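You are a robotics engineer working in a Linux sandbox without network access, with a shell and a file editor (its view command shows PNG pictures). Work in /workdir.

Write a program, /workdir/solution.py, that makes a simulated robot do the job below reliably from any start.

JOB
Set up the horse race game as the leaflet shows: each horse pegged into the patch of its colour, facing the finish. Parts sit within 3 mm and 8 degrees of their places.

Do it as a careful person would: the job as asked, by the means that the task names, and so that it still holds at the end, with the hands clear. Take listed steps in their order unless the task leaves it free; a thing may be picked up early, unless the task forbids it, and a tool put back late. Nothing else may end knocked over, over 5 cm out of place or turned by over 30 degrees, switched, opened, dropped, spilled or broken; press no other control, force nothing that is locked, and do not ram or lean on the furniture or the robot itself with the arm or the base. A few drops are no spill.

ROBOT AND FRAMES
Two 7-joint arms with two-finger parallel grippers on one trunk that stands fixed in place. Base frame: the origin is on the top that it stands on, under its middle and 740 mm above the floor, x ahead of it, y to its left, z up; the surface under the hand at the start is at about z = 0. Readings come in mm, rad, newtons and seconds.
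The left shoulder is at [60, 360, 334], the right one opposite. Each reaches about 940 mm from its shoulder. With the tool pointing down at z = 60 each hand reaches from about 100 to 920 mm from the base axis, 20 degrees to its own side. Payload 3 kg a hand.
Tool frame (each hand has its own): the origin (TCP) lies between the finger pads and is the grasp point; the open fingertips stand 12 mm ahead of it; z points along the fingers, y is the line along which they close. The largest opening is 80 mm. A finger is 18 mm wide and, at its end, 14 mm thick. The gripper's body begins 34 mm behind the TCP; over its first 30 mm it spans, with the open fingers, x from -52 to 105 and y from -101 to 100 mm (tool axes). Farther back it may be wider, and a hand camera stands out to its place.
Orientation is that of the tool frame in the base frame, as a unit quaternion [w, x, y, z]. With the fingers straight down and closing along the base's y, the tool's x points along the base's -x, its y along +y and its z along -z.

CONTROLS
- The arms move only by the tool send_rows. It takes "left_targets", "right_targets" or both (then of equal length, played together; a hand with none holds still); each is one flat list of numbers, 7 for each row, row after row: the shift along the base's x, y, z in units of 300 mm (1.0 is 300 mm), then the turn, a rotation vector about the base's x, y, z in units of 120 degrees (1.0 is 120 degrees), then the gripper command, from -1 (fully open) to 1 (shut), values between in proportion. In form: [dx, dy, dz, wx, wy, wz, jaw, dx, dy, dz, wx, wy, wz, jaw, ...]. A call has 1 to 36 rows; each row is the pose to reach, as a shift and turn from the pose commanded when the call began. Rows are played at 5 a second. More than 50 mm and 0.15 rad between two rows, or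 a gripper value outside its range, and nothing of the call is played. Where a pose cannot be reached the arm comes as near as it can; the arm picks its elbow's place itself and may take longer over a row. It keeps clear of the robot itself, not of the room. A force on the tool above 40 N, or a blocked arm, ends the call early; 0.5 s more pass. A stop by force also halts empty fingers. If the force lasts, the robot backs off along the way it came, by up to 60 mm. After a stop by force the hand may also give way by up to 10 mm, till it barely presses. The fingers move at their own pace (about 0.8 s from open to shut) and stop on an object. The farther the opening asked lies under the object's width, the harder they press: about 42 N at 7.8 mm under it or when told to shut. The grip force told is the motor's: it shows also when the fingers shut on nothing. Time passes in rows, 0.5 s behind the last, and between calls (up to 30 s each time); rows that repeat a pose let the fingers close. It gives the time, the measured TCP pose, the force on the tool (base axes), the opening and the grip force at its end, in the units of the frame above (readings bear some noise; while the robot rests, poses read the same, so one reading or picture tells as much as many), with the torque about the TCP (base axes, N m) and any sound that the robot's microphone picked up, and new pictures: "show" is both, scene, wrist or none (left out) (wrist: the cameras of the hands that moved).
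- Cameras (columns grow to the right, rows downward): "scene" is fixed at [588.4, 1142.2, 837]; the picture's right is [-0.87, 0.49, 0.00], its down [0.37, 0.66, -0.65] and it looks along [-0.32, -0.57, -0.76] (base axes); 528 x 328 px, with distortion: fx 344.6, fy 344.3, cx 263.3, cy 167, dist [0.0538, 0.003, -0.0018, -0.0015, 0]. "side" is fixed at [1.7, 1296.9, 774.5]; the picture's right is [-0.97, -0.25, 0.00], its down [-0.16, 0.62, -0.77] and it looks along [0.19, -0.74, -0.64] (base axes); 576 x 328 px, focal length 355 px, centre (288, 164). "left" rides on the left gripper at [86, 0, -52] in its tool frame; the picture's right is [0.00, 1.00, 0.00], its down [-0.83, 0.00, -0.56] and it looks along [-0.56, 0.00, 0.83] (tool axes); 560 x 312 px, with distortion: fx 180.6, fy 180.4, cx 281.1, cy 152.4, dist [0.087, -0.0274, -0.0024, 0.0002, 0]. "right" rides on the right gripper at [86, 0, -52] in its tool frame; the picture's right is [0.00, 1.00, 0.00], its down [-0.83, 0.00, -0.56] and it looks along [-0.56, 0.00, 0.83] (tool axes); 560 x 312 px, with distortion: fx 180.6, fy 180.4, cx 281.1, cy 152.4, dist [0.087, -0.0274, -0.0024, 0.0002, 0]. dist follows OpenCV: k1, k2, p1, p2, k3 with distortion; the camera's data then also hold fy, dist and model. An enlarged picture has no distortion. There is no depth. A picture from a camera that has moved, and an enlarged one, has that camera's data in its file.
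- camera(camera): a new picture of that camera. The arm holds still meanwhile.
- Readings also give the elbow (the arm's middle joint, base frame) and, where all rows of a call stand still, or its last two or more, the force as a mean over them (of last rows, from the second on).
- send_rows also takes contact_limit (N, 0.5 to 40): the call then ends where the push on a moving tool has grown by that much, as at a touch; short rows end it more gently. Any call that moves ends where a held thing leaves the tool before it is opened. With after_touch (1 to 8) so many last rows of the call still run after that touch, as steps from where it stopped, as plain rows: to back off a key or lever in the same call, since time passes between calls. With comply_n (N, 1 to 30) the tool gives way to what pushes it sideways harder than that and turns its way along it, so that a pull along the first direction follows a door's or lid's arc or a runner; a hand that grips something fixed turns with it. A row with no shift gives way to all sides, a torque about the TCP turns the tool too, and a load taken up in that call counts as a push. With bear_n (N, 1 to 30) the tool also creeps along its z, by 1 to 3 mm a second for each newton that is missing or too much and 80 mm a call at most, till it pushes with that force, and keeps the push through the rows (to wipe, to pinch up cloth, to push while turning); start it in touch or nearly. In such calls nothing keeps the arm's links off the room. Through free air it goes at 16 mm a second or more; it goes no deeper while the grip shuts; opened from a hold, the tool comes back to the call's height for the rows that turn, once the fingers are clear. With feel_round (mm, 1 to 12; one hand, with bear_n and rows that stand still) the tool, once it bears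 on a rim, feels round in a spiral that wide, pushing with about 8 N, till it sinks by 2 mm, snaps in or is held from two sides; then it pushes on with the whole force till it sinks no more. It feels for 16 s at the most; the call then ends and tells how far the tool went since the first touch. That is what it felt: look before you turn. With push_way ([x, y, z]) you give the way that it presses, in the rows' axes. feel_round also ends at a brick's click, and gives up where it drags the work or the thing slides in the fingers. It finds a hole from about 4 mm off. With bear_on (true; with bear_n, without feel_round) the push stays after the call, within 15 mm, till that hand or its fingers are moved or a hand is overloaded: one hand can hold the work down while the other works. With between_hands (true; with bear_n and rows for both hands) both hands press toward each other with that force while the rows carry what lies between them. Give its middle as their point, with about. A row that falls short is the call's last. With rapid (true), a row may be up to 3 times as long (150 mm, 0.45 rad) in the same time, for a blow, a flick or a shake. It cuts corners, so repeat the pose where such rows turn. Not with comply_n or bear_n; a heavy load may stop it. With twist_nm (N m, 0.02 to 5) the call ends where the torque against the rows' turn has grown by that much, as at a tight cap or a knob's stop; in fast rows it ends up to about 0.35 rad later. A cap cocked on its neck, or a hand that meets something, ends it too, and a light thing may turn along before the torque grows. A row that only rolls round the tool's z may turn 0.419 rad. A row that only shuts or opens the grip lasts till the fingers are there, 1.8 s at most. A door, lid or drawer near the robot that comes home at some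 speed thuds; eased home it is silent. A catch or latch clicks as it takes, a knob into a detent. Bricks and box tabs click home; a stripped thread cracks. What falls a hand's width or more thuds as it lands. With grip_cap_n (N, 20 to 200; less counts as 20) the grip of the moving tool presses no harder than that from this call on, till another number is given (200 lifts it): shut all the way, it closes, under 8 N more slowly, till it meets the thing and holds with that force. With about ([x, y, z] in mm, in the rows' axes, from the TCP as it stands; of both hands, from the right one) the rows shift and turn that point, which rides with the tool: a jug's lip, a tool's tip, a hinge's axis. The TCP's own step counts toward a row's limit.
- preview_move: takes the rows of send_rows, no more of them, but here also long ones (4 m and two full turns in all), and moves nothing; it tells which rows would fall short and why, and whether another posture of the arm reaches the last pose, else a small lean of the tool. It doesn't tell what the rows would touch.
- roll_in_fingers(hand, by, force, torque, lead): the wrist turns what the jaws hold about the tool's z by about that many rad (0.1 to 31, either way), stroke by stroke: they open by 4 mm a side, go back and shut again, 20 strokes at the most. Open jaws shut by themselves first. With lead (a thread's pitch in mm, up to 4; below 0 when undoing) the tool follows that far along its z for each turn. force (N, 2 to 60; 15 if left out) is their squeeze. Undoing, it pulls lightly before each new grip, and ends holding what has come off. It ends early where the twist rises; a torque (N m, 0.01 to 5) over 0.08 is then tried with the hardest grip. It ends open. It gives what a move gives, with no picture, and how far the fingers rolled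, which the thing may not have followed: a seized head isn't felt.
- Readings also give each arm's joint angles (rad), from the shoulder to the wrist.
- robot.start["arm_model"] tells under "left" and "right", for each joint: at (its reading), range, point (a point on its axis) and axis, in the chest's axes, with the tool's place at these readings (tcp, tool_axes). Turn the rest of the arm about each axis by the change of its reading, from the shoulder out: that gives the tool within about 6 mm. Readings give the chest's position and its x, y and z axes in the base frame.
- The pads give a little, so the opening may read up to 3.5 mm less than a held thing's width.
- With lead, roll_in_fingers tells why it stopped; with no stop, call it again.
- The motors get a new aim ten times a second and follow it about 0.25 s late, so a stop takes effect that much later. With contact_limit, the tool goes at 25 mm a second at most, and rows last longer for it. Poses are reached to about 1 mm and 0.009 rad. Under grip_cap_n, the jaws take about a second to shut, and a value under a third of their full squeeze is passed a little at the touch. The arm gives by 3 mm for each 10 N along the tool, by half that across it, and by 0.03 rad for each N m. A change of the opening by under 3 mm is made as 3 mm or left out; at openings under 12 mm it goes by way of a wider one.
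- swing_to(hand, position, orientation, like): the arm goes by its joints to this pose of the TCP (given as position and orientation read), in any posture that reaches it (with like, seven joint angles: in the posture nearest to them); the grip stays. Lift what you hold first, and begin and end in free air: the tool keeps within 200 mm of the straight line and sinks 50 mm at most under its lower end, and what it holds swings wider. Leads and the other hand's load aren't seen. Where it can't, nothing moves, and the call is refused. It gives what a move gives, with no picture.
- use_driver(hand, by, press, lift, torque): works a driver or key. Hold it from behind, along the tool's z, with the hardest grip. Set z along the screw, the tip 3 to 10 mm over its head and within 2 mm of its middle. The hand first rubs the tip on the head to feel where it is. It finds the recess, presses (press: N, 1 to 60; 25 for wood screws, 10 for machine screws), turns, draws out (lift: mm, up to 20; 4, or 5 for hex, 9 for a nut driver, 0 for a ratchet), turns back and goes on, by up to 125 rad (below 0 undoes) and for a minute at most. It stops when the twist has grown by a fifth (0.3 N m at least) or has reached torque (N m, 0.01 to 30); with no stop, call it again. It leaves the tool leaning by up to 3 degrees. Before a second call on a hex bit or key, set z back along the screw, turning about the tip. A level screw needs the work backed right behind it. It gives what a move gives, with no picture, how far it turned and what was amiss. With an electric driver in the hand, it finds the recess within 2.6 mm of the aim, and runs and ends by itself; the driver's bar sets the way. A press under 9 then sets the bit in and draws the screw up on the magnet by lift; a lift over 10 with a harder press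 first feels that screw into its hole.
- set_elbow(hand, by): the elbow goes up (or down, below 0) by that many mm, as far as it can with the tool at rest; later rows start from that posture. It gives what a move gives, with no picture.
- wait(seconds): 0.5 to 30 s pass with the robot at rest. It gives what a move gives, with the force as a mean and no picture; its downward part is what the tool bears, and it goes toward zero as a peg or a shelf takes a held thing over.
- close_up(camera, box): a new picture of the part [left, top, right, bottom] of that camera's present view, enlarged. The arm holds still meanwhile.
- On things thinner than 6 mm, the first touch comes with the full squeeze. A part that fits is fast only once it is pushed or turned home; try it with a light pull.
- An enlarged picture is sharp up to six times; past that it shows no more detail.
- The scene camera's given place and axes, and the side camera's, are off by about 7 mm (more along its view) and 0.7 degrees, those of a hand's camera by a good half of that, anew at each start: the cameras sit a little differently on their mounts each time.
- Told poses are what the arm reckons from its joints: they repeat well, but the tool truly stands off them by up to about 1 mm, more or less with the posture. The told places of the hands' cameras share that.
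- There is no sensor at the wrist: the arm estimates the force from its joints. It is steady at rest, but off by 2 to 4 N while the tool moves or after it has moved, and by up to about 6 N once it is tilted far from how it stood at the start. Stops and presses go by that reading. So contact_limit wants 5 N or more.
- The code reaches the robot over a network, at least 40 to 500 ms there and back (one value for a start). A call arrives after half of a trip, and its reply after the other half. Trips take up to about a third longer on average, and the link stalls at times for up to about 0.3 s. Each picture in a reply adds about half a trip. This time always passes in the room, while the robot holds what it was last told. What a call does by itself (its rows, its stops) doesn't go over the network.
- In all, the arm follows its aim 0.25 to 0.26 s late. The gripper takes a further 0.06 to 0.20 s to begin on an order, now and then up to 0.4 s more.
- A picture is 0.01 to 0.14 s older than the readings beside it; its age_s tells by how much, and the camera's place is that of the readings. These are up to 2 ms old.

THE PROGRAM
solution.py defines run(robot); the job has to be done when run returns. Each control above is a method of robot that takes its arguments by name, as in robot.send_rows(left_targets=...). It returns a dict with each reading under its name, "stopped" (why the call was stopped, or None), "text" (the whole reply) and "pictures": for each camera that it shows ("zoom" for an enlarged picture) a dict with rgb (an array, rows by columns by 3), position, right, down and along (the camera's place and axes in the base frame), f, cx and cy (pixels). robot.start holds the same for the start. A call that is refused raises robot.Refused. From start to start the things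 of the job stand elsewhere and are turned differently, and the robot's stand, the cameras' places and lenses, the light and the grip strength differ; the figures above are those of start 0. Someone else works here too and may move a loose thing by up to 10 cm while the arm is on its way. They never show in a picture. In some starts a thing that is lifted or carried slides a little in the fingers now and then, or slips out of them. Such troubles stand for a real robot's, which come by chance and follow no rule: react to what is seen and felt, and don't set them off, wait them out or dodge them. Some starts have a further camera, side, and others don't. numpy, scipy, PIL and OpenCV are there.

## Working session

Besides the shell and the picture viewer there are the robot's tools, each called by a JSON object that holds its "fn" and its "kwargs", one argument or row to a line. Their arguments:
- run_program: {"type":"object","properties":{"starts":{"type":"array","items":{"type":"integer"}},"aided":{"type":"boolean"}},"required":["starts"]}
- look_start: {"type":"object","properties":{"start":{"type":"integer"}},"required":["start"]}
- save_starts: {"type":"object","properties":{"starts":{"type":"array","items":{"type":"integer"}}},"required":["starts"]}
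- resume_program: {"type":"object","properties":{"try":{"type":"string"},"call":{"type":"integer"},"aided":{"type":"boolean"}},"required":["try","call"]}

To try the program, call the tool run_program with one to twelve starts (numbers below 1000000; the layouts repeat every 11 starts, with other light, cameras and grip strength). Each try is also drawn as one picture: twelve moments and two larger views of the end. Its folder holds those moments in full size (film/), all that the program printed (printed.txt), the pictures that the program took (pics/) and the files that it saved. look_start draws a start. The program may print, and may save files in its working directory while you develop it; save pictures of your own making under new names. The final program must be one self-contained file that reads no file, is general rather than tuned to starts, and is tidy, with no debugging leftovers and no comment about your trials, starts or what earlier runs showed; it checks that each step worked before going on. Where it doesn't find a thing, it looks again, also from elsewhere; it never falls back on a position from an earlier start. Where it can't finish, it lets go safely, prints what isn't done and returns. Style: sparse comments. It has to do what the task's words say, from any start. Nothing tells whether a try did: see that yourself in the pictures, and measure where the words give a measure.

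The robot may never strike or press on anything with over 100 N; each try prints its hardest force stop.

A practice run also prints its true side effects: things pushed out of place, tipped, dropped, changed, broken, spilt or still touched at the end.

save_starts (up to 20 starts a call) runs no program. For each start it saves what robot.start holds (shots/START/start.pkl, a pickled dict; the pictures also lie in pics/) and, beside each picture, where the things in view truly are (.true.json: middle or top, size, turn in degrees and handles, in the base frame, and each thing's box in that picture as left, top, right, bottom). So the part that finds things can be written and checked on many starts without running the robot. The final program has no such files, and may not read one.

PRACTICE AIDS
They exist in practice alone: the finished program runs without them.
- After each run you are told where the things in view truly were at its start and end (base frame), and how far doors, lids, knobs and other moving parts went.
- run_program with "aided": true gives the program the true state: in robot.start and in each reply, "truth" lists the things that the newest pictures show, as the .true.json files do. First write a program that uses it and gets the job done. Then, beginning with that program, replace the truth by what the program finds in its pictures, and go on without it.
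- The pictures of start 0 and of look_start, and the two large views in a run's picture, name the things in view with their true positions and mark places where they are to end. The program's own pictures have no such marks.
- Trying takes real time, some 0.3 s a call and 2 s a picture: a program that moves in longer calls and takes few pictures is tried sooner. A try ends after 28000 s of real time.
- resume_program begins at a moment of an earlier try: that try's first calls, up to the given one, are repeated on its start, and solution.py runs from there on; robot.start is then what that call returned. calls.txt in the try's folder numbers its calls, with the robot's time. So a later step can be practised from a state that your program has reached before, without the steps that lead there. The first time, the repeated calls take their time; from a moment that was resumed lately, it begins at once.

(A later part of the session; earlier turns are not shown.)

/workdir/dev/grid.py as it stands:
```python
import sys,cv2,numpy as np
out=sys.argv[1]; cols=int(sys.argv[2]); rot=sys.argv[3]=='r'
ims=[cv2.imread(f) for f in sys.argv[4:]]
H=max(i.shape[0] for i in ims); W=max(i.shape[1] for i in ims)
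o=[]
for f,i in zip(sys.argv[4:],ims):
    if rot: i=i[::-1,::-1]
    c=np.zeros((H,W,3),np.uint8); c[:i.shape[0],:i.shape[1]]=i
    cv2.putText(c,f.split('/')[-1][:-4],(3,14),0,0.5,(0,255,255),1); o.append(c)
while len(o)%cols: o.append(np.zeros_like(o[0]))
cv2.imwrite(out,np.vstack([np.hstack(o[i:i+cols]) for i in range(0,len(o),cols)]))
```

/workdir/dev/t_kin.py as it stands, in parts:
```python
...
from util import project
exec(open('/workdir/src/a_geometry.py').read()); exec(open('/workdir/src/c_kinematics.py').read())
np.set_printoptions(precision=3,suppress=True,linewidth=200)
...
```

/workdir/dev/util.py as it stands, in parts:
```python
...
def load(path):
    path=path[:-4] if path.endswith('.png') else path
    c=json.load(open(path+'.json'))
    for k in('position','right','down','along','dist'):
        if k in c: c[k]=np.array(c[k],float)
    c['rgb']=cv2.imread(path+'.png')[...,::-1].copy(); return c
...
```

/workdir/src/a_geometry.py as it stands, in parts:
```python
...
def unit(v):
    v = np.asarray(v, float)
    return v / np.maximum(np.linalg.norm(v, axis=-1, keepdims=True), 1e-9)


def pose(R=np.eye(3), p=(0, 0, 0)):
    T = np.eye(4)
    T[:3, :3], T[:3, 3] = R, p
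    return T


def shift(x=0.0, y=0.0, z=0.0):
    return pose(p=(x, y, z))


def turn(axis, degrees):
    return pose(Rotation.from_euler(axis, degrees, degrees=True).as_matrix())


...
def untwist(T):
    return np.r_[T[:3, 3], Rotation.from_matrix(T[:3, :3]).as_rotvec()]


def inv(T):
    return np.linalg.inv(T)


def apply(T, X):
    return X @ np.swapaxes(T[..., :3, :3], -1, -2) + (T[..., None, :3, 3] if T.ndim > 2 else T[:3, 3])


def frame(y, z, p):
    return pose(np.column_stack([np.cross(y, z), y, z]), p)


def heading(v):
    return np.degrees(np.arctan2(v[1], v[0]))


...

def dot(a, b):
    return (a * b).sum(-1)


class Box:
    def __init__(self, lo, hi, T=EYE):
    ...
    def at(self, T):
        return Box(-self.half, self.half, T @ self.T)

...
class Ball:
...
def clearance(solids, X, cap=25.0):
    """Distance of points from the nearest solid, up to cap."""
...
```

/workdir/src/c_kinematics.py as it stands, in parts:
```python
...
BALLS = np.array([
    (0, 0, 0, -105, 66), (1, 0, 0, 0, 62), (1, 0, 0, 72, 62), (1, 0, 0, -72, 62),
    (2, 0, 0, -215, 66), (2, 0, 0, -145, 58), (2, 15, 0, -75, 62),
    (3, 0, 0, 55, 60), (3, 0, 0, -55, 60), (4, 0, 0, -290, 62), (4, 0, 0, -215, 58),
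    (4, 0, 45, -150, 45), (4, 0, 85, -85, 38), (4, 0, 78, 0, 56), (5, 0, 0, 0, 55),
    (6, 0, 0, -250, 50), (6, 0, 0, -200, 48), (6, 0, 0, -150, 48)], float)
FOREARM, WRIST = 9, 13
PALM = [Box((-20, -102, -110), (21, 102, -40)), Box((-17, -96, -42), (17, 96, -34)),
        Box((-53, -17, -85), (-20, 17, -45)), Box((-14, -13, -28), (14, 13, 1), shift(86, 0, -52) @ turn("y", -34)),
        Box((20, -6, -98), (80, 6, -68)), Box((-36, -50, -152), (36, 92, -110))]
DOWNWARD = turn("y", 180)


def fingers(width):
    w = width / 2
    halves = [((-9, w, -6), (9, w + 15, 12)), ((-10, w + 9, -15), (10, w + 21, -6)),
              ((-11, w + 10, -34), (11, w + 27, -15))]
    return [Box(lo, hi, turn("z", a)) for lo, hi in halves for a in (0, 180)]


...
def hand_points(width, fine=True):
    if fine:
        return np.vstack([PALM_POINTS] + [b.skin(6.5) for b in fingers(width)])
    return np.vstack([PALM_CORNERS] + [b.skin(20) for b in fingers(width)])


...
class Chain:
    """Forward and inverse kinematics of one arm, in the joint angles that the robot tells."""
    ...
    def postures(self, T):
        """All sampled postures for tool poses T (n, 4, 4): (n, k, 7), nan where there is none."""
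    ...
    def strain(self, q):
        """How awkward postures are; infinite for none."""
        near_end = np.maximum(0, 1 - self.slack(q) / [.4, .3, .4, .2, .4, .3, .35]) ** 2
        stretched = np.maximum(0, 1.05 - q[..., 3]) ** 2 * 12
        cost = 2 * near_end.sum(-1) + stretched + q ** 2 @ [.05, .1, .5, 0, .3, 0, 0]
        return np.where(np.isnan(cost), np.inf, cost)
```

```bash
cd /workdir; python3 - <<'E'
s=open('src/c_kinematics.py').read()
s=s.replace('''def dot(a, b):
    return (a * b).sum(-1)


''','')
s=s.replace('''FOREARM, WRIST = 9, 13
''','''UPPER_ARM, ELBOW, WRIST = 4, 7, 13
''')
s=s.replace('''DOWNWARD = turn("y", 180)
''','''DOWNWARD = turn("y", 180)
CAMERA = frame(unit([-0.8268, 0, -0.5624]), unit([-0.5624, 0, 0.8268]), (86, 0, -52))
TABLE = Box((-1200, -2000, -100), (1200, 2000, 0))
STAND = ([Ball((0, 0, z), 51) for z in (10, 40, 70)] + [Box((-125, -30, 80), (75, 30, 117))]
         + [Box((-22, -22, 0), (22, 22, 900), shift(-10, 0, 115) @ turn("y", -13))]
         + [Ball((60, y, z), r) for y in (-360, 360) for z, r in ((0, 78), (40, 75), (80, 70), (125, 64), (170, 60))]
         + [Box((-94, y - w, 0), (60, y + w, z)) for y in (-360, 360) for w, z in ((95, 25), (70, 110))])
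''')
open('src/c_kinematics.py','w').write(s)
E
cat > src/e_motion.py <<'E'


# ---------------------------------------------------------------- moving an arm

JOINT_PACE = np.array([1, 1, 1, 1, .7, .7, .5])
TRANSIT_GAP = 14


class Halt(Exception):
    """A step did not work out."""


class Arm:
    def __init__(self, cell, side):
        self.cell, self.side = cell, side
        self.chain = Chain(cell.robot.start, side)
        self.lens = cell.robot.start["pictures"][side]
        self.mount = None
        self.load = self.hold = None
        self.opening = 80.0
        self.read(cell.robot.start)

    @property
    def other(self):
        return next(arm for arm in self.cell.arms if arm is not self)

    def read(self, reply):
        rotation = Rotation.from_quat(np.roll(reply[self.side + "_orientation"], -1))
        self.T = pose(rotation.as_matrix(), reply[self.side + "_position"])
        self.q = np.array(reply[self.side + "_joint angles"], float)
        self.width = reply[self.side + "_grip_width"]
        if self.load:
            self.load.T = self.T @ self.hold

    def body(self, q=None, width=None):
        frames = self.chain.frames(self.q if q is None else q)
        T = self.T if q is None else frames[0, 6]
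        links = [Ball(centre, radius) for centre, radius in zip(self.chain.balls(frames)[0], BALLS[:, 4])]
        return links + [box.at(T) for box in PALM + fingers(self.width if width is None else width)]

    def outline(self):
        points = hand_points(self.width, fine=False)
        return np.vstack([points, apply(self.hold, self.load.shape.hull)]) if self.load else points

    def surroundings(self):
        return self.cell.solids(self.load) + self.other.body()

    def room(self, q, solids, points):
        """Least gap of each posture to the solids and to the arm itself."""
        frames = self.chain.frames(q)
        balls, X, radii = self.chain.balls(frames), apply(frames[:, 6], points), BALLS[:, 4]
        gaps = [clearance(solids, X), clearance(solids, balls[:, UPPER_ARM:], 95) - radii[UPPER_ARM:]]
        for i in range(WRIST - 1):
            gaps.append(np.linalg.norm(X - balls[:, i, None], axis=-1) - radii[i])
            if i < ELBOW:
                gaps.append(np.linalg.norm(balls[:, WRIST:] - balls[:, i, None], axis=-1) - radii[i] - radii[WRIST:])
        return np.hstack(gaps).min(1)

    def travel(self, q, start=None):
        return np.abs((q - (self.q if start is None else start)) * JOINT_PACE).max(-1)

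    def nearest_posture(self, T, like):
        options = self.chain.postures(T[None])[0]
        distance = np.nan_to_num(np.linalg.norm(options - like, axis=1), nan=np.inf)
        return options[distance.argmin()] if distance.min() < 2 else None

    def folded(self, first, last):
        return np.array([first, -.45, 0, 2.35, 0, 1.24, last])

    def detours(self, goal):
        ends = [self.q, goal, (self.q + goal) / 2]
        raised = [self.nearest_posture(shift(z=rise) @ self.chain.frames(q)[0, 6], q)
                  for q in ends for rise in (45, 110, 200, 320)]
        facing = [heading(self.chain.frames(q)[0, 6, :3, 3] - self.chain.shoulder) for q in ends[:2]]
        folded = [self.folded(np.radians(a) * self.chain.signs[0], q[6]) for a in facing + [0] for q in ends[:2]]
        eased = [(a + b) / 2 for a, b in zip(ends, (folded[0], folded[3]))]
        return [q for q in raised + folded + eased if q is not None]

    def route(self, goal, barred=()):
        """Postures through which the goal is reached in free air, or None."""
        solids, points = self.surroundings(), self.outline()
        nodes = [self.q, goal] + self.detours(goal)
        tight = self.room(np.array(nodes[:2]), solids, points) - 1.5

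        def passable(i, j):
            if any(self.travel(nodes[i], a) + self.travel(nodes[j], b) < .1 for a, b in barred):
                return False
            q = np.linspace(nodes[i], nodes[j], int(self.travel(nodes[j], nodes[i]) / .025) + 3)
            need = [np.full(len(q), TRANSIT_GAP)] + [tight[k] + 40 * self.travel(q, nodes[k]) for k in (0, 1)]
            return (self.room(q, solids, points) >= np.min(need, 0)).all()

        queue, reached = [(0, 0, (0,))], set()
        while queue:
            _, cost, path = heapq.heappop(queue)
            last = path[-1]
            if last in reached or (last and not passable(path[-2], last)):
                continue
            if last == 1:
                return [nodes[i] for i in path[1:]]
            reached.add(last)
            for i in set(range(len(nodes))) - reached:
                further = cost + .6 + self.travel(nodes[i], nodes[last])
                heapq.heappush(queue, (further + self.travel(nodes[i], goal), further, path + (i,)))
        return None

    def legs(self, start, end):
        """Splits a swing so that the tool keeps near the straight line in each leg."""
        track = self.chain.frames(np.linspace(start, end, 9))[:, 6, :3, 3]
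        bow = np.linalg.norm(track - np.linspace(track[0], track[-1], 9), axis=1).max()
        if bow < 130 and track[:, 2].min() > min(track[0, 2], track[-1, 2]) - 30:
            return [end]
        return self.legs(start, (start + end) / 2) + self.legs((start + end) / 2, end)

    def swing(self, q):
        T = self.chain.frames(q)[0, 6]
        reply = self.cell.call("swing_to", hand=self.side, position=T[:3, 3].tolist(), like=q.tolist(),
                               orientation=np.roll(Rotation.from_matrix(T[:3, :3]).as_quat(), 1).tolist())
        self.check(reply)

    def go(self, goal):
        """Swings to a posture; False if there is no way."""
        barred = []
        while self.travel(goal) > .01:
            path = self.route(goal, barred) if len(barred) < 4 else None
            if path is None:
                return False
            edge = None
            try:
                for q in path:
                    edge = (self.q, q)
                    for leg in self.legs(*edge):
                        self.swing(leg)
                break
            except self.cell.robot.Refused:
                barred.append(edge)
        return True

    def rows(self, goal, step):
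        move = goal[:3, 3] - self.T[:3, 3]
        spin = Rotation.from_matrix(goal[:3, :3] @ self.T[:3, :3].T).as_rotvec()
        count = int(np.clip(np.ceil(max(np.linalg.norm(move) / step, np.linalg.norm(spin) / .1)), 1, 36))
        shares = np.outer(np.arange(1, count + 1) / count, np.r_[move / 300, spin / np.radians(120)])
        return {self.side + "_targets": np.c_[shares, np.full(count, 1 - self.opening / 40)].ravel().tolist()}

    def slide(self, goal, step=30, **options):
        """Moves the tool in a straight line; True if it was stopped on the way."""
        reply = self.cell.call("send_rows", **self.rows(goal, step), **options)
        self.check(reply, may_stop=True)
        return bool(reply["stopped"])

    def grip(self, opening):
        self.opening = float(opening)
        self.cell.call("send_rows", **{self.side + "_targets": [0] * 6 + [1 - self.opening / 40]})

    def check(self, reply, may_stop=False):
        if self.load and self.width < 3:
            name, self.load.T = self.load.name, self.load.T
            self.cell.lose(self.load)
            self.load = None
            raise Halt(f"the {name} slipped out")
        if reply["stopped"] and not may_stop:
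            raise Halt(f"the {self.side} arm was stopped")

    def park(self):
        for outward in (55, 25, 0, -20):
            q = self.folded(np.radians(outward) * -1 * (1 if self.side == "left" else 1), -.8)
            q[0] = np.radians(outward) * np.sign(self.chain.shoulder[1]) * self.chain.signs[0]
            if self.room(q, self.surroundings(), self.outline())[0] > 10 and self.go(q):
                return
E
cat > dev/probe.py <<'E'
import types,pickle,time
np.set_printoptions(precision=3,suppress=True,linewidth=200)
class Cell:
    def __init__(s,robot):
        s.robot=robot; s.arms=[Arm(s,'left'),Arm(s,'right')]; s.things={}; s.log=open('log.txt','w')
    def call(s,name,**kw):
        r=getattr(s.robot,name)(**kw)
        if 'left_position' in r:
            for a in s.arms: a.read(r)
        print(name,r.get('t'),r['stopped'],[(a.T[:3,3],a.width,r.get(a.side+'_force')) for a in s.arms],file=s.log,flush=True); s.last=r
        return r
    def solids(s,*skip): return [TABLE]+STAND+[b for k,v in s.things.items() if k not in [getattr(x,'name',x) for x in skip] for b in v]
    def lose(s,p): pass
    def truth(s,things):
        for i,t in enumerate(things):
            T=shift(*t['centre'])@turn('z',t['yaw']); h=np.array(t['size'])/2
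            if t['tilt']>45: h=np.array([32 if 'fence' not in t['name'] else 56,28,(t['foot_top_z'][1]-t['foot_top_z'][0])/2])
            s.things[t['name']+str(int(t['centre'][0]))]=[Box(-h,h,T)]
            if 'board' in t['name']:
                y=t['centre'][1]; s.things['walls']=[Box((715,-2000,0),(800,2000,900)),Box((-500,y+1020,0),(800,2000,1200))]
                s.things['leaflet']=[Box((0,-215,-3),(300,215,3),shift(510,y,0)@turn('y',-62))]
def viewT(P,dist,az,elev,off=12):
    R=(turn('z',az)@turn('y',elev+off-55.78)@DOWNWARD)[:3,:3]
    d=apply(turn('z',az)@turn('y',elev),np.array([1.,0,0]))
    return pose(R,np.array(P)-d*dist-R@CAMERA[:3,3])
def reach(arm,T,gap=8):
    Q=arm.chain.postures(T[None])[0]; c=arm.chain.strain(Q)+.3*np.nan_to_num(arm.travel(Q))
    for k in np.argsort(c)[:12]:
        if np.isfinite(c[k]) and arm.room(Q[k],arm.surroundings(),arm.outline())[0]>gap and arm.go(Q[k]): return True
    print('no reach',arm.side,T[:3,3]); return False
def shot(arm,P,half):
    d=apply(inv(arm.T@CAMERA),np.array(P,float)); L=arm.lens; u,v=d[:2]/d[2]*L['f']+[L['cx'],L['cy']]
    h=np.clip(half*L['f']/d[2],26,156); w=h*560/312; u=np.clip(u,w,560-w); v=np.clip(v,h,312-h)
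    box=[float(x) for x in(u-w,v-h,u+w,v+h)]; r=arm.cell.call('close_up',camera=arm.side,box=box); c=r['pictures']['zoom']
    C=inv(arm.T)@pose(np.column_stack([c['right'],c['down'],c['along']]),c['position'])
    print('  shot',np.round(box,1),c['f'],c['cx'],c['cy'],(L['cx']-box[0])*280/w,(L['cy']-box[1])*280/w,C[:3,3],C[:3,2],list(r)[:4],file=arm.cell.log,flush=True)
    return c
E
cat > dev/e7.py <<'E'
def run(robot):
    c=Cell(robot); L,R=c.arms; c.truth(robot.start['truth']); tr={t['name']+str(int(t['centre'][0])):t for t in robot.start['truth']}
    print(list(tr),file=c.log)
    L.park(); R.park()
    for i,(P,dist,az,elev) in enumerate([([319,520,22],260,0,70),([319,400,22],200,60,55),([330,520,22],200,-60,55),([400,400,22],200,-10,45),([300,450,22],200,140,75)]):
        if reach(L,viewT(P,dist,az,elev)): shot(L,P,dist*.33)
    shot(L,P,1000)
    for P,h,views in (([459,155,38],32,[(200,-20,25),(180,-50,60)]),([459,227,65],58,[(260,-10,20)]),([459,251,98],16,[(200,-30,25)]),([349,103,13],80,[(300,-90,60)]),([459,687,25],30,[(200,74,25),(200,-106,30)]),([320,925,25],30,[(200,63,22),(200,63,50)])):
        for dist,az,el in views:
            if reach(L,viewT(P,dist,az,el,18)): shot(L,P,h)
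    L.park()
    for i,(P,dist,az,elev) in enumerate([([319,380,22],260,70,60),([300,400,22],200,90,45),([380,380,22],200,40,50)]):
        if reach(R,viewT(P,dist,az,elev)): shot(R,P,dist*.33)
    for P,h,views in (([349,103,13],80,[(300,90,35)]),([112,222,5],40,[(220,142,85),(220,110,60)]),([79,110,20],40,[(220,200,50)])):
        for dist,az,el in views:
            if reach(R,viewT(P,dist,az,el,12)): shot(R,P,h)
    print('done',c.last['t'] if 't' in c.last else '')
E
cat src/a_geometry.py src/c_kinematics.py src/e_motion.py dev/probe.py dev/e7.py > solution.py
```

```text
(no output)
```

{"fn": "run_program", "kwargs": {
  "starts": [0],
  "aided": true
}}

```text
start 0: the program ran to its end; ended at 116 s after 69 calls; force stops 0; side effects: none; picture: runs/010_start0/film.png
truly, at the start (base frame, mm): race track board middle [319.0, 469.0, 11.0], turned -92.0 degrees; red horse middle [503.0, 848.0, 25.0], turned -177.0 degrees; blue horse middle [320.0, 925.0, 25.0], turned -27.0 degrees; yellow horse middle [109.0, 737.0, 25.0], turned 20.0 degrees; purple horse middle [131.0, 869.0, 25.0], turned -136.0 degrees; orange horse middle [459.0, 687.0, 25.0], turned -16.0 degrees; black horse middle [57.0, 604.0, 25.0], turned -25.0 degrees; white fence middle [112.0, 222.0, 5.0], turned 52.0 degrees; white fence middle [79.0, 110.0, 20.0], turned 110.0 degrees; white fence middle [359.0, 203.0, 30.0], turned -90.0 degrees; white fence middle [122.0, 536.0, 20.0], turned 86.0 degrees; striped post middle [459.0, 251.0, 58.0], turned -90.0 degrees; striped post middle [459.0, 203.0, 58.0], turned -90.0 degrees; little gold cup middle [459.0, 155.0, 35.0], turned -90.0 degrees; finish beam middle [349.0, 103.0, 13.0], turned -95.0 degrees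; vanilla ring donut middle [399.0, 14.0, 18.0], turned -82.0 degrees
truly, at the end (base frame, mm): race track board middle [319.0, 469.0, 11.0], turned -92.0 degrees; red horse middle [503.0, 848.0, 25.0], turned -177.0 degrees; blue horse middle [320.0, 925.0, 25.0], turned -27.0 degrees; yellow horse middle [109.0, 737.0, 25.0], turned 20.0 degrees; purple horse middle [131.0, 869.0, 25.0], turned -136.0 degrees; orange horse middle [459.0, 687.0, 25.0], turned -16.0 degrees; black horse middle [57.0, 604.0, 25.0], turned -25.0 degrees; white fence middle [112.0, 222.0, 5.0], turned 52.0 degrees; white fence middle [79.0, 110.0, 20.0], turned 110.0 degrees; white fence middle [359.0, 203.0, 30.0], turned -90.0 degrees; white fence middle [122.0, 536.0, 20.0], turned 86.0 degrees; striped post middle [459.0, 251.0, 58.0], turned -90.0 degrees; striped post middle [459.0, 203.0, 58.0], turned -90.0 degrees; little gold cup middle [459.0, 155.0, 35.0], turned -90.0 degrees; finish beam middle [349.0, 103.0, 13.0], turned -95.0 degrees; chocolate ring donut middle [241.0, 14.0, 18.0], turned -35.0 degrees
no reach left [439.684 178.02  113.224]
no reach right [300.    343.452 109.602]
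no reach right [103.136 228.925 128.379]
no reach right [126.347 182.582 121.573]
done
```

```bash
cd /workdir; cut -c1-230 runs/010_start0/log.txt | grep -v close_up | awk 'NR<16 || /shot/' | sed 's/array//g; s/np.float64//g' | head -40; ls runs/010_start0/pics/*zoom.png | xargs -n1 basename | tr '\n' ' '; python3 dev/grid.py dev/g.png 3 r $(ls runs/010_start0/pics/*zoom.png | tail -n +6)
```

```text
['race track board319', 'red horse503', 'blue horse320', 'yellow horse109', 'purple horse131', 'orange horse459', 'black horse57', 'white fence112', 'white fence79', 'white fence359', 'white fence122', 'striped post459', 'little g
swing_to 1.9 None [(([298. , 700. , 401.7]), 80.1, [0.5, 1.3, -0.7]), (([532. ,  84.3, 310.4]), 80.1, [0.1, 0.0, 0.0])]
swing_to 4.9 None [(([297.9, 700.1, 401.7]), 80.1, [-0.1, 0.8, -0.4]), (([ 594.2, -413.5,  379. ]), 80.1, [0.7, -0.1, -0.4])]
swing_to 8.1 None [(([297.9, 700.1, 401.6]), 80.1, [-0.4, 0.6, -0.6]), (([ 297.9, -699.6,  401.3]), 80.1, [0.5, -0.5, -0.4])]
swing_to 9.9 None [(([283.7, 519.6, 180.8]), 80.1, [1.2, -0.1, 1.0]), (([ 297.7, -699.8,  401.3]), 80.1, [0.4, -1.0, -0.4])]
  shot [172.  130.5 391.4 252.8] 467.4 278.5 56.6 278.48339308468707 55.86656793833355 [ 86.387   1.314 -52.74 ] [-0.563  0.     0.827] ['stopped', 'text', '2.59 times; it has an f, cx and cy of its own', 'truth']
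swing_to 13.2 None [(([466.9, 482.4, 169.5]), 80.1, [0.6, -0.2, -2.6]), (([ 297.8, -699.6,  401.3]), 80.1, [0.6, -0.9, -0.3])]
swing_to 15.9 None [(([299.3, 365.1, 117.9]), 80.1, [-0.9, 2.1, -0.6]), (([ 297.9, -699.6,  401.3]), 80.1, [0.9, -0.7, -0.2])]
  shot [172.3 129.5 391.4 251.5] 468.4 278.1 59.2 277.99117910927566 58.641234395005625 [ 85.446   0.41  -52.745] [-0.561  0.008  0.828] ['stopped', 'text', '2.59 times; it has an f, cx and cy of its own', 'truth']
swing_to 20.0 None [(([309.9, 555. , 118. ]), 80.1, [0.6, 0.3, -0.1]), (([ 297.9, -699.6,  401.3]), 80.1, [0.7, -0.8, 0.0])]
  shot [171.5 129.8 390.4 251.8] 468.4 280.4 58.5 280.32875782216956 57.73250857860984 [ 87.288   0.585 -51.952] [-0.562 -0.     0.827] ['stopped', 'text', '2.59 times; it has an f, cx and cy of its own', 'truth']
swing_to 22.4 None [(([342.3, 497.6, 177.8]), 80.1, [2.0, 0.6, -1.0]), (([ 297.9, -699.6,  401.3]), 80.1, [0.6, -0.7, 0.0])]
swing_to 24.1 None [(([350.5, 454.3, 191.6]), 80.1, [0.3, 1.4, -0.4]), (([ 297.8, -699.6,  401.3]), 80.1, [0.8, -0.6, 0.1])]
swing_to 25.5 None [(([352.6, 431.4, 195.3]), 80.1, [-0.3, 1.3, -0.8]), (([ 297.9, -699.6,  401.3]), 80.1, [0.3, -0.9, -0.2])]
swing_to 28.4 None [(([253.3, 519.6, 408.2]), 80.1, [1.3, 0.0, -0.8]), (([ 297.9, -699.7,  401.4]), 80.1, [0.8, -0.9, 0.0])]
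  shot [172.2 129.2 390.7 250.9] 469.4 279.1 60.2 279.1222468410849 59.39615114195422 [ 86.117   1.242 -52.501] [-0.56  -0.     0.828] ['stopped', 'text', '2.60 times; it has an f, cx and cy of its own', 'truth']
  shot [171.6 130.2 390.3 252. ] 469.4 280.4 57.5 280.3250748037011 56.90942878637175 [ 85.661  -1.196 -52.295] [-0.562  0.003  0.827] ['stopped', 'text', '2.60 times; it has an f, cx and cy of its own', 'truth']
  shot [  0.   0. 560. 312.] 177.5 283.2 147.8 281.1 152.4 [ 85.671  -1.337 -52.288] [-0.562  0.003  0.827] ['stopped', 'text', '0.98 times; it has an f, cx and cy of its own', 'truth']
  shot [226.1 180.7 335.5 241.6] 932.9 281.5 -144.0 281.5970242211766 -144.6539036776032 [ 86.528   0.717 -51.996] [-0.562  0.001  0.827] ['stopped', 'text', '5.17 times; it has an f, cx and cy of its own', 'truth']
  shot [204.9 168.3 357.3 253.2] 673.2 279.9 -57.9 279.8700101217056 -58.480153666631644 [ 87.116   1.143 -52.244] [-0.562  0.002  0.827] ['stopped', 'text', '3.73 times; it has an f, cx and cy of its own', 'truth']
  shot [234.  184.7 327.4 236.7] 1090.8 282.2 -192.7 282.3566186100275 -193.5666707305656 [ 86.291   0.645 -52.045] [-0.562  0.002  0.827] ['stopped', 'text', '6.04 times; it has an f, cx and cy of its own', 'truth']
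  shot [190.6 160.5 372.3 261.6] 567.3 278.9 -24.6 278.9311687291182 -24.84916440279848 [ 87.172   0.386 -51.724] [-0.564  0.     0.826] ['stopped', 'text', '3.14 times; it has an f, cx and cy of its own', 'truth']
  shot [229.4 182.8 332.1 240. ] 992.9 282.0 -165.0 282.1128277511341 -165.6654911898271 [ 85.495  -0.124 -51.927] [-0.563  0.001  0.826] ['stopped', 'text', '5.50 times; it has an f, cx and cy of its own', 'truth']
  shot [230.  182.8 332.4 239.8] 995.4 279.4 -165.1 279.4698667611296 -166.0337654798875 [ 87.426   0.428 -51.998] [-0.563  0.002  0.826] ['stopped', 'text', '5.51 times; it has an f, cx and cy of its own', 'truth']
  shot [229.6 182.9 331.9 239.9] 997.1 281.8 -166.4 281.9392196313917 -166.80591278187669 [ 85.493   0.125 -51.958] [-0.561  0.002  0.828] ['stopped', 'text', '5.52 times; it has an f, cx and cy of its own', 'truth']
  shot [230.2 182.9 332.4 239.9] 997.1 278.9 -166.4 278.87885359268074 -167.40538960860215 [ 85.198   0.049 -52.285] [-0.562  0.001  0.827] ['stopped', 'text', '5.52 times; it has an f, cx and cy of its own', 'truth']
  shot [171.5 129.4 390.4 251.3] 468.8 280.4 59.5 280.4662236769191 58.849831116511425 [ 86.552  -0.051 -51.934] [-0.562  0.002  0.827] ['stopped', 'text', '2.60 times; it has an f, cx and cy of its own', 'truth']
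  shot [171.5 130.1 390.1 251.8] 469.7 280.7 57.8 280.870332169057 57.23482337780926 [ 86.629  -0.285 -52.139] [-0.562  0.     0.827] ['stopped', 'text', '2.60 times; it has an f, cx and cy of its own', 'truth']
  shot [193.3 140.8 370.  239.2] 578.9 278.2 37.2 278.26650448051265 36.92613844670292 [ 86.475  -0.084 -52.004] [-0.559  0.002  0.829] ['stopped', 'text', '3.21 times; it has an f, cx and cy of its own', 'truth']
  shot [220.8 156.7 341.4 223.9] 845.8 279.9 -20.3 279.8145974000526 -19.84754111121431 [ 86.324   0.5   -52.308] [-0.562  0.001  0.827] ['stopped', 'text', '4.68 times; it has an f, cx and cy of its own', 'truth']
006_zoom.png 010_zoom.png 013_zoom.png 034_zoom.png 038_zoom.png 039_zoom.png 042_zoom.png 046_zoom.png 048_zoom.png 051_zoom.png 053_zoom.png 057_zoom.png 060_zoom.png 062_zoom.png 076_zoom.png 080_zoom.png 083_zoom.png 086_zoom.png 
```

View /workdir/dev/g.png

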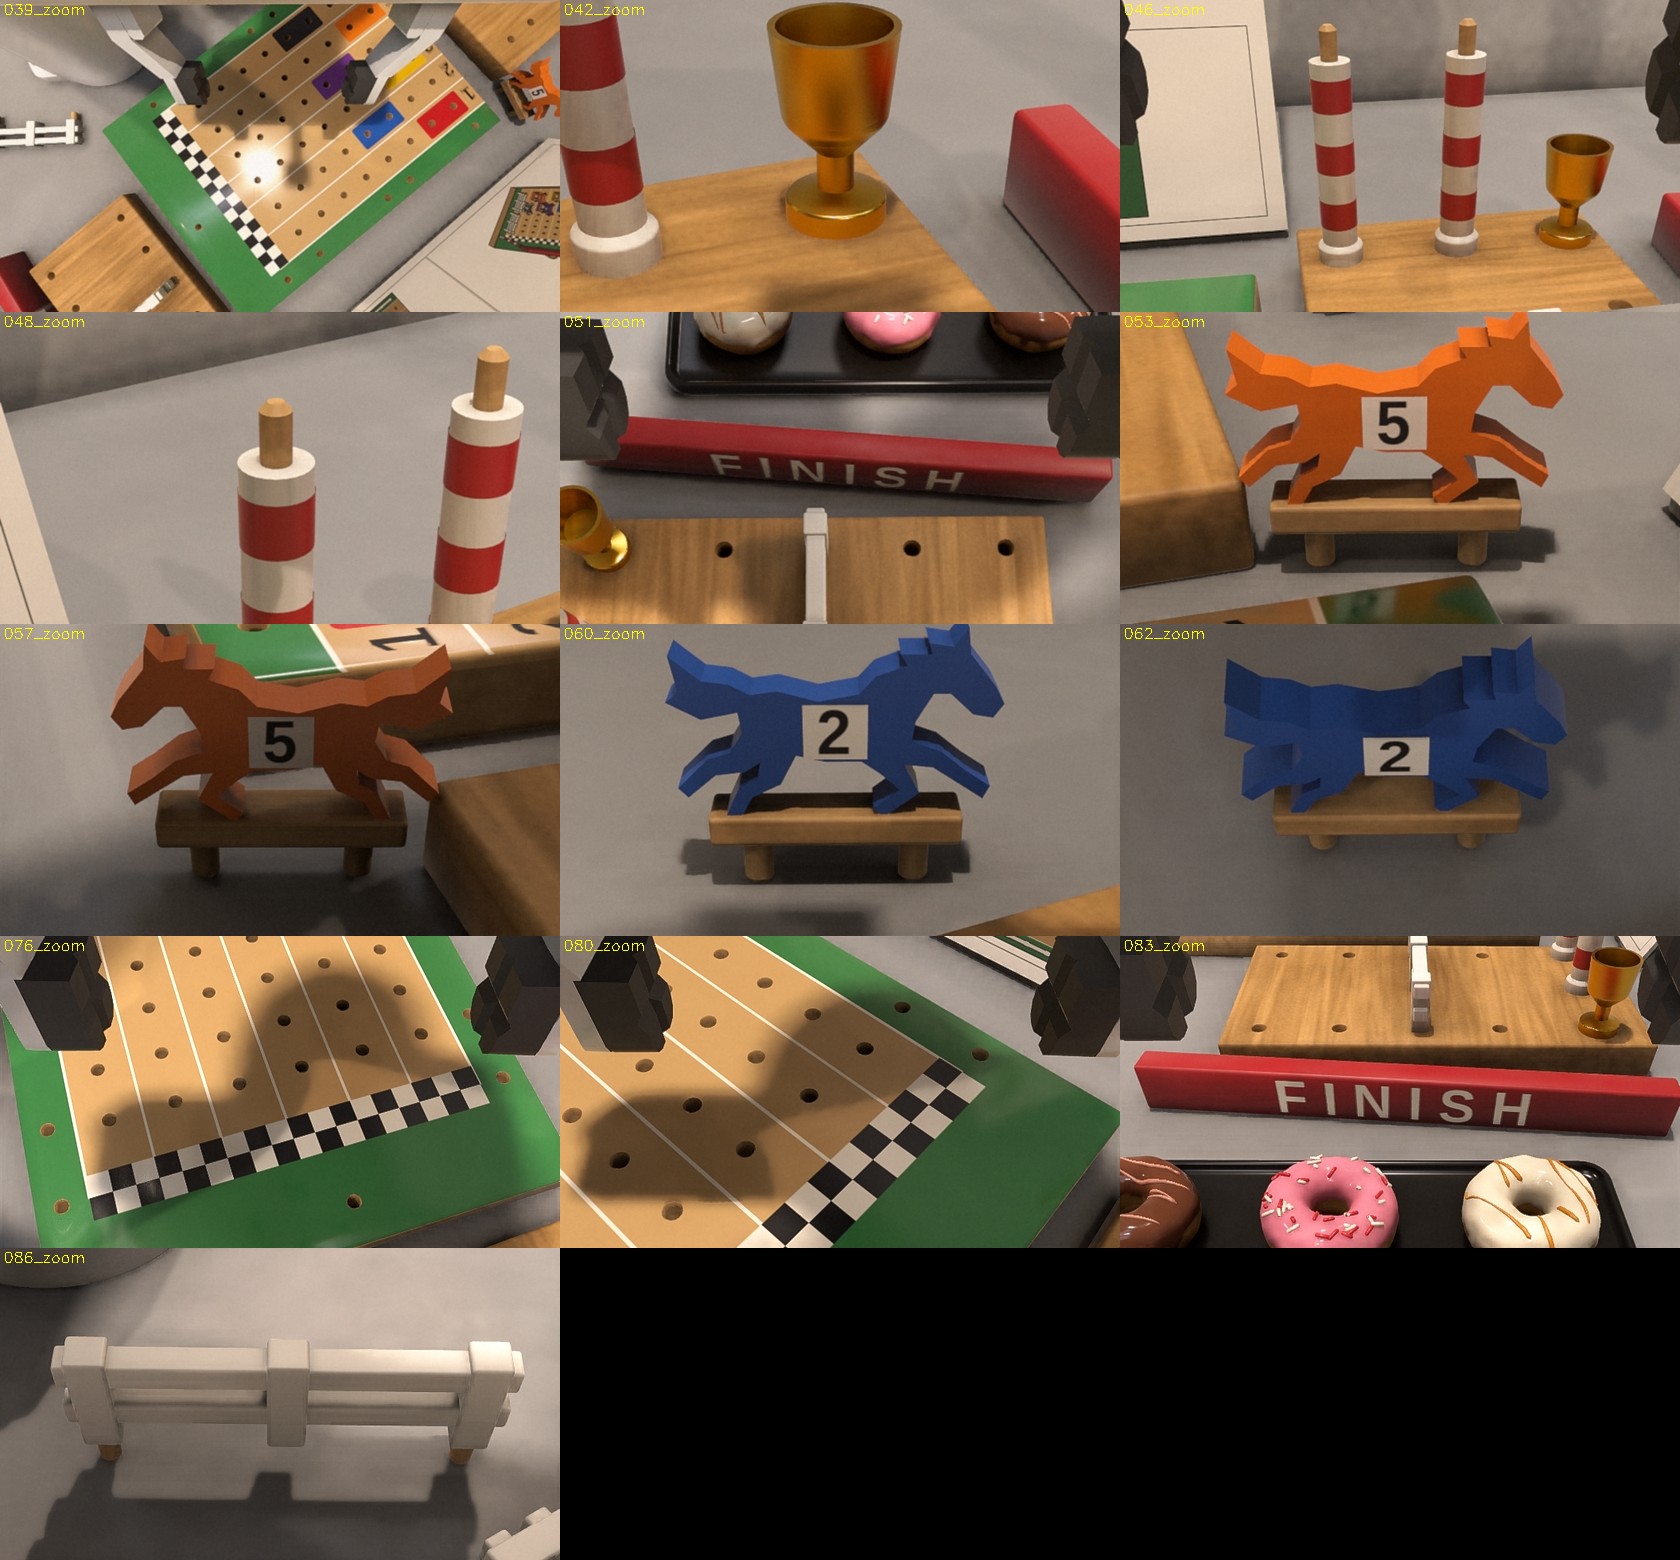

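```bash
cd /workdir; cat > dev/t1.py <<'E'
import pickle,numpy as np
exec(open('src/a_geometry.py').read()); exec(open('src/c_kinematics.py').read())
np.set_printoptions(precision=2,suppress=True,linewidth=200)
for s in range(11):
    d=pickle.load(open(f'shots/{s}/start.pkl','rb'))
    for side in('left','right'):
        c=d['pictures'][side]; T=pose(Rotation.from_quat(np.roll(d[side+'_orientation'],-1)).as_matrix(),d[side+'_position'])
        Tc=pose(np.column_stack([c['right'],c['down'],c['along']]),c['position'])@inv(CAMERA)
        ch=Chain(d,side); F=ch.frames(np.array(d[side+'_joint angles']))[0,6]
        k=[1,1,1,1000,1000,1000]
        print(s,side,'tool-FK',untwist(inv(F)@T)*k,'cam-FK',untwist(inv(F)@Tc)*k)
E
python3 dev/t1.py; sed -n 20,75p runs/010_start0/log.txt | grep swing | cut -c1-90 | sed 's/array//g' | head -40
```

```text
0 left tool-FK [ 0.23 -0.22 -0.19 -0.71  0.81 -0.03] cam-FK [ 0.43  0.97 -0.59  0.83  0.81 -2.29]
0 right tool-FK [ 0.61  1.38 -1.04 -1.62 -0.59 -2.35] cam-FK [ 1.27  1.02 -1.14 -0.5   0.55 -3.78]
1 left tool-FK [ 0.61 -0.11  0.99  1.34  0.8  -1.45] cam-FK [ 0.25 -0.26  0.93  2.26  1.38  0.56]
1 right tool-FK [0.03 0.19 0.09 0.07 0.66 0.12] cam-FK [0.85 0.18 0.33 0.87 1.08 0.91]
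2 left tool-FK [-0.66 -0.48 -0.45 -0.83 -0.09  0.2 ] cam-FK [-1.14 -0.7  -0.52 -0.64  0.27  1.21]
2 right tool-FK [ 0.62  0.6   0.02  0.53  0.32 -1.26] cam-FK [ 1.15  0.81 -0.24  0.43  0.82 -1.59]
3 left tool-FK [ 0.7   0.04  0.45  0.65  2.59 -0.31] cam-FK [0.06 0.07 0.73 0.46 3.53 0.68]
3 right tool-FK [ 0.06  0.11 -0.85 -0.54 -1.3  -0.  ] cam-FK [ 0.92  0.14 -0.76 -0.38 -0.3   0.7 ]
4 left tool-FK [ 0.45  0.29  0.15 -0.4  -0.63 -0.33] cam-FK [ 1.32 -1.03 -0.19 -0.22 -1.16 -0.23]
4 right tool-FK [ 0.51  0.48  0.91  0.2   1.72 -0.55] cam-FK [0.8  0.66 0.58 0.5  1.39 0.34]
5 left tool-FK [ 0.57 -0.15  0.25  0.61  1.05 -1.27] cam-FK [ 0.91  0.39  0.12  0.61 -0.17 -0.56]
5 right tool-FK [-0.19  0.61 -0.27 -0.05 -0.93 -0.9 ] cam-FK [ 0.4   0.44 -0.5   0.14 -1.29 -0.29]
6 left tool-FK [ 0.18 -0.05  0.16  0.58  0.2   0.23] cam-FK [ 1.91 -0.06  0.08  0.23  0.56 -0.58]
6 right tool-FK [-0.18  0.13 -0.02 -0.02  0.38  0.96] cam-FK [-0.27  0.06 -0.32 -0.52  0.38 -0.19]
7 left tool-FK [ 0.6   0.09  0.26  0.32  0.51 -0.49] cam-FK [ 0.89 -0.89  0.16  0.67  0.49 -2.12]
7 right tool-FK [-0.24  0.02  0.33  0.88 -1.04 -1.34] cam-FK [ 0.32  0.54  0.32  0.47  0.04 -2.39]
8 left tool-FK [-0.01  0.56  0.08  0.36  0.43 -1.06] cam-FK [0.27 1.64 0.01 1.09 1.93 1.03]
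8 right tool-FK [-0.09 -0.05  0.05  0.4  -1.18  1.52] cam-FK [ 0.49 -0.54 -0.02  1.18  0.32  3.24]
9 left tool-FK [ 0.8   0.51  0.3   0.56  0.72 -0.21] cam-FK [ 0.55  0.51  0.38 -1.57  1.58 -1.24]
9 right tool-FK [-0.38  0.51 -0.06 -0.55 -0.69 -0.82] cam-FK [ 0.29  0.77 -0.32 -1.97  0.59 -1.92]
10 left tool-FK [ 0.09  0.79  0.36 -0.52  0.57 -1.25] cam-FK [ 1.39  0.43  0.25  1.28  2.48 -2.79]
10 right tool-FK [-0.31 -0.1  -0.38 -0.17 -0.35  1.21] cam-FK [ 0.06  0.13 -0.37  1.79  1.01 -0.34]
swing_to 33.1 None [(([360.1, 515.4, 121.8]), 80.1, [-0.7, -0.2, 0.1]), (([ 297.
swing_to 35.0 None [(([326.1, 462.3,  73.2]), 80.1, [1.5, 1.1, 0.7]), (([ 297.9,
swing_to 38.6 None [(([478. , 468.2, 105.4]), 80.1, [-2.1, -0.4, -2.7]), (([ 297
swing_to 41.8 None [(([344.2, 409.1, 109.9]), 80.1, [-2.2, 0.8, -0.1]), (([ 297.
swing_to 46.5 None [(([474.4, 665.3, 176.8]), 80.1, [-1.0, 1.9, -2.2]), (([ 297.
swing_to 50.7 None [(([304.3, 446.1, 126.1]), 80.1, [-0.7, 1.7, -2.1]), (([ 297.
swing_to 57.6 None [(([379. , 184.5,  90.6]), 80.1, [-1.0, 0.7, -1.6]), (([ 297.
swing_to 60.3 None [(([379.2, 184.3, 135.9]), 80.1, [-0.2, 0.4, -1.3]), (([ 297.
swing_to 64.6 None [(([315.5, 252.5, 130.7]), 80.1, [0.8, -0.4, -3.5]), (([ 297.
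swing_to 67.6 None [(([384.3, 294.5, 151. ]), 80.1, [-0.1, 0.0, -2.1]), (([ 297.
swing_to 70.9 None [(([348.8, 193.3, 192.3]), 80.1, [-0.8, -0.3, -3.9]), (([ 297
swing_to 74.2 None [(([435.3, 605.1,  77.4]), 80.1, [1.4, -0.9, -1.8]), (([ 297.
swing_to 77.9 None [(([465.7, 686.4, 116. ]), 80.1, [-0.8, 0.5, 0.0]), (([ 297.9
swing_to 81.3 None [(([481.1, 764.7,  84.9]), 80.1, [-2.1, 1.6, 0.4]), (([ 297.9
swing_to 85.8 None [(([279.7, 846.2,  73.2]), 80.1, [-0.6, 2.0, -1.7]), (([ 297.
swing_to 88.3 None [(([294.9, 875.1, 109.2]), 80.1, [-0.9, 1.7, -0.8]), (([ 297.
swing_to 91.1 None [(([297.8, 700.1, 401.4]), 80.1, [-1.2, 2.0, -2.7]), (([ 297.
swing_to 93.9 None [(([297.8, 700.5, 401.3]), 80.1, [-1.1, 1.9, -2.5]), (([ 475.
swing_to 96.8 None [(([297.9, 700.3, 401.4]), 80.1, [-0.9, 1.5, -1.5]), (([528.1
swing_to 99.0 None [(([297.7, 700.2, 401.5]), 80.1, [-0.5, 2.2, -1.0]), (([430.9
swing_to 100.5 None [(([297.6, 700.3, 401.5]), 80.1, [-0.7, 2.0, -0.9]), (([367.
swing_to 103.4 None [(([297.7, 700.2, 401.4]), 80.1, [-0.6, 2.0, -0.9]), (([297.
swing_to 105.2 None [(([297.6, 700.2, 401.4]), 80.1, [-0.6, 2.1, -0.8]), (([284.
swing_to 107.4 None [(([297.7, 700.2, 401.4]), 80.1, [-0.6, 1.9, -1.0]), (([342.
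swing_to 108.7 None [(([297.6, 700.2, 401.4]), 80.1, [-0.6, 1.8, -1.1]), (([342.
swing_to 113.0 None [(([297.7, 700.2, 401.4]), 80.1, [-0.7, 1.7, -0.8]), (([349.
swing_to 115.5 None [(([297.5, 700.3, 401.4]), 80.1, [-0.7, 1.8, -0.8]), (([136.
```

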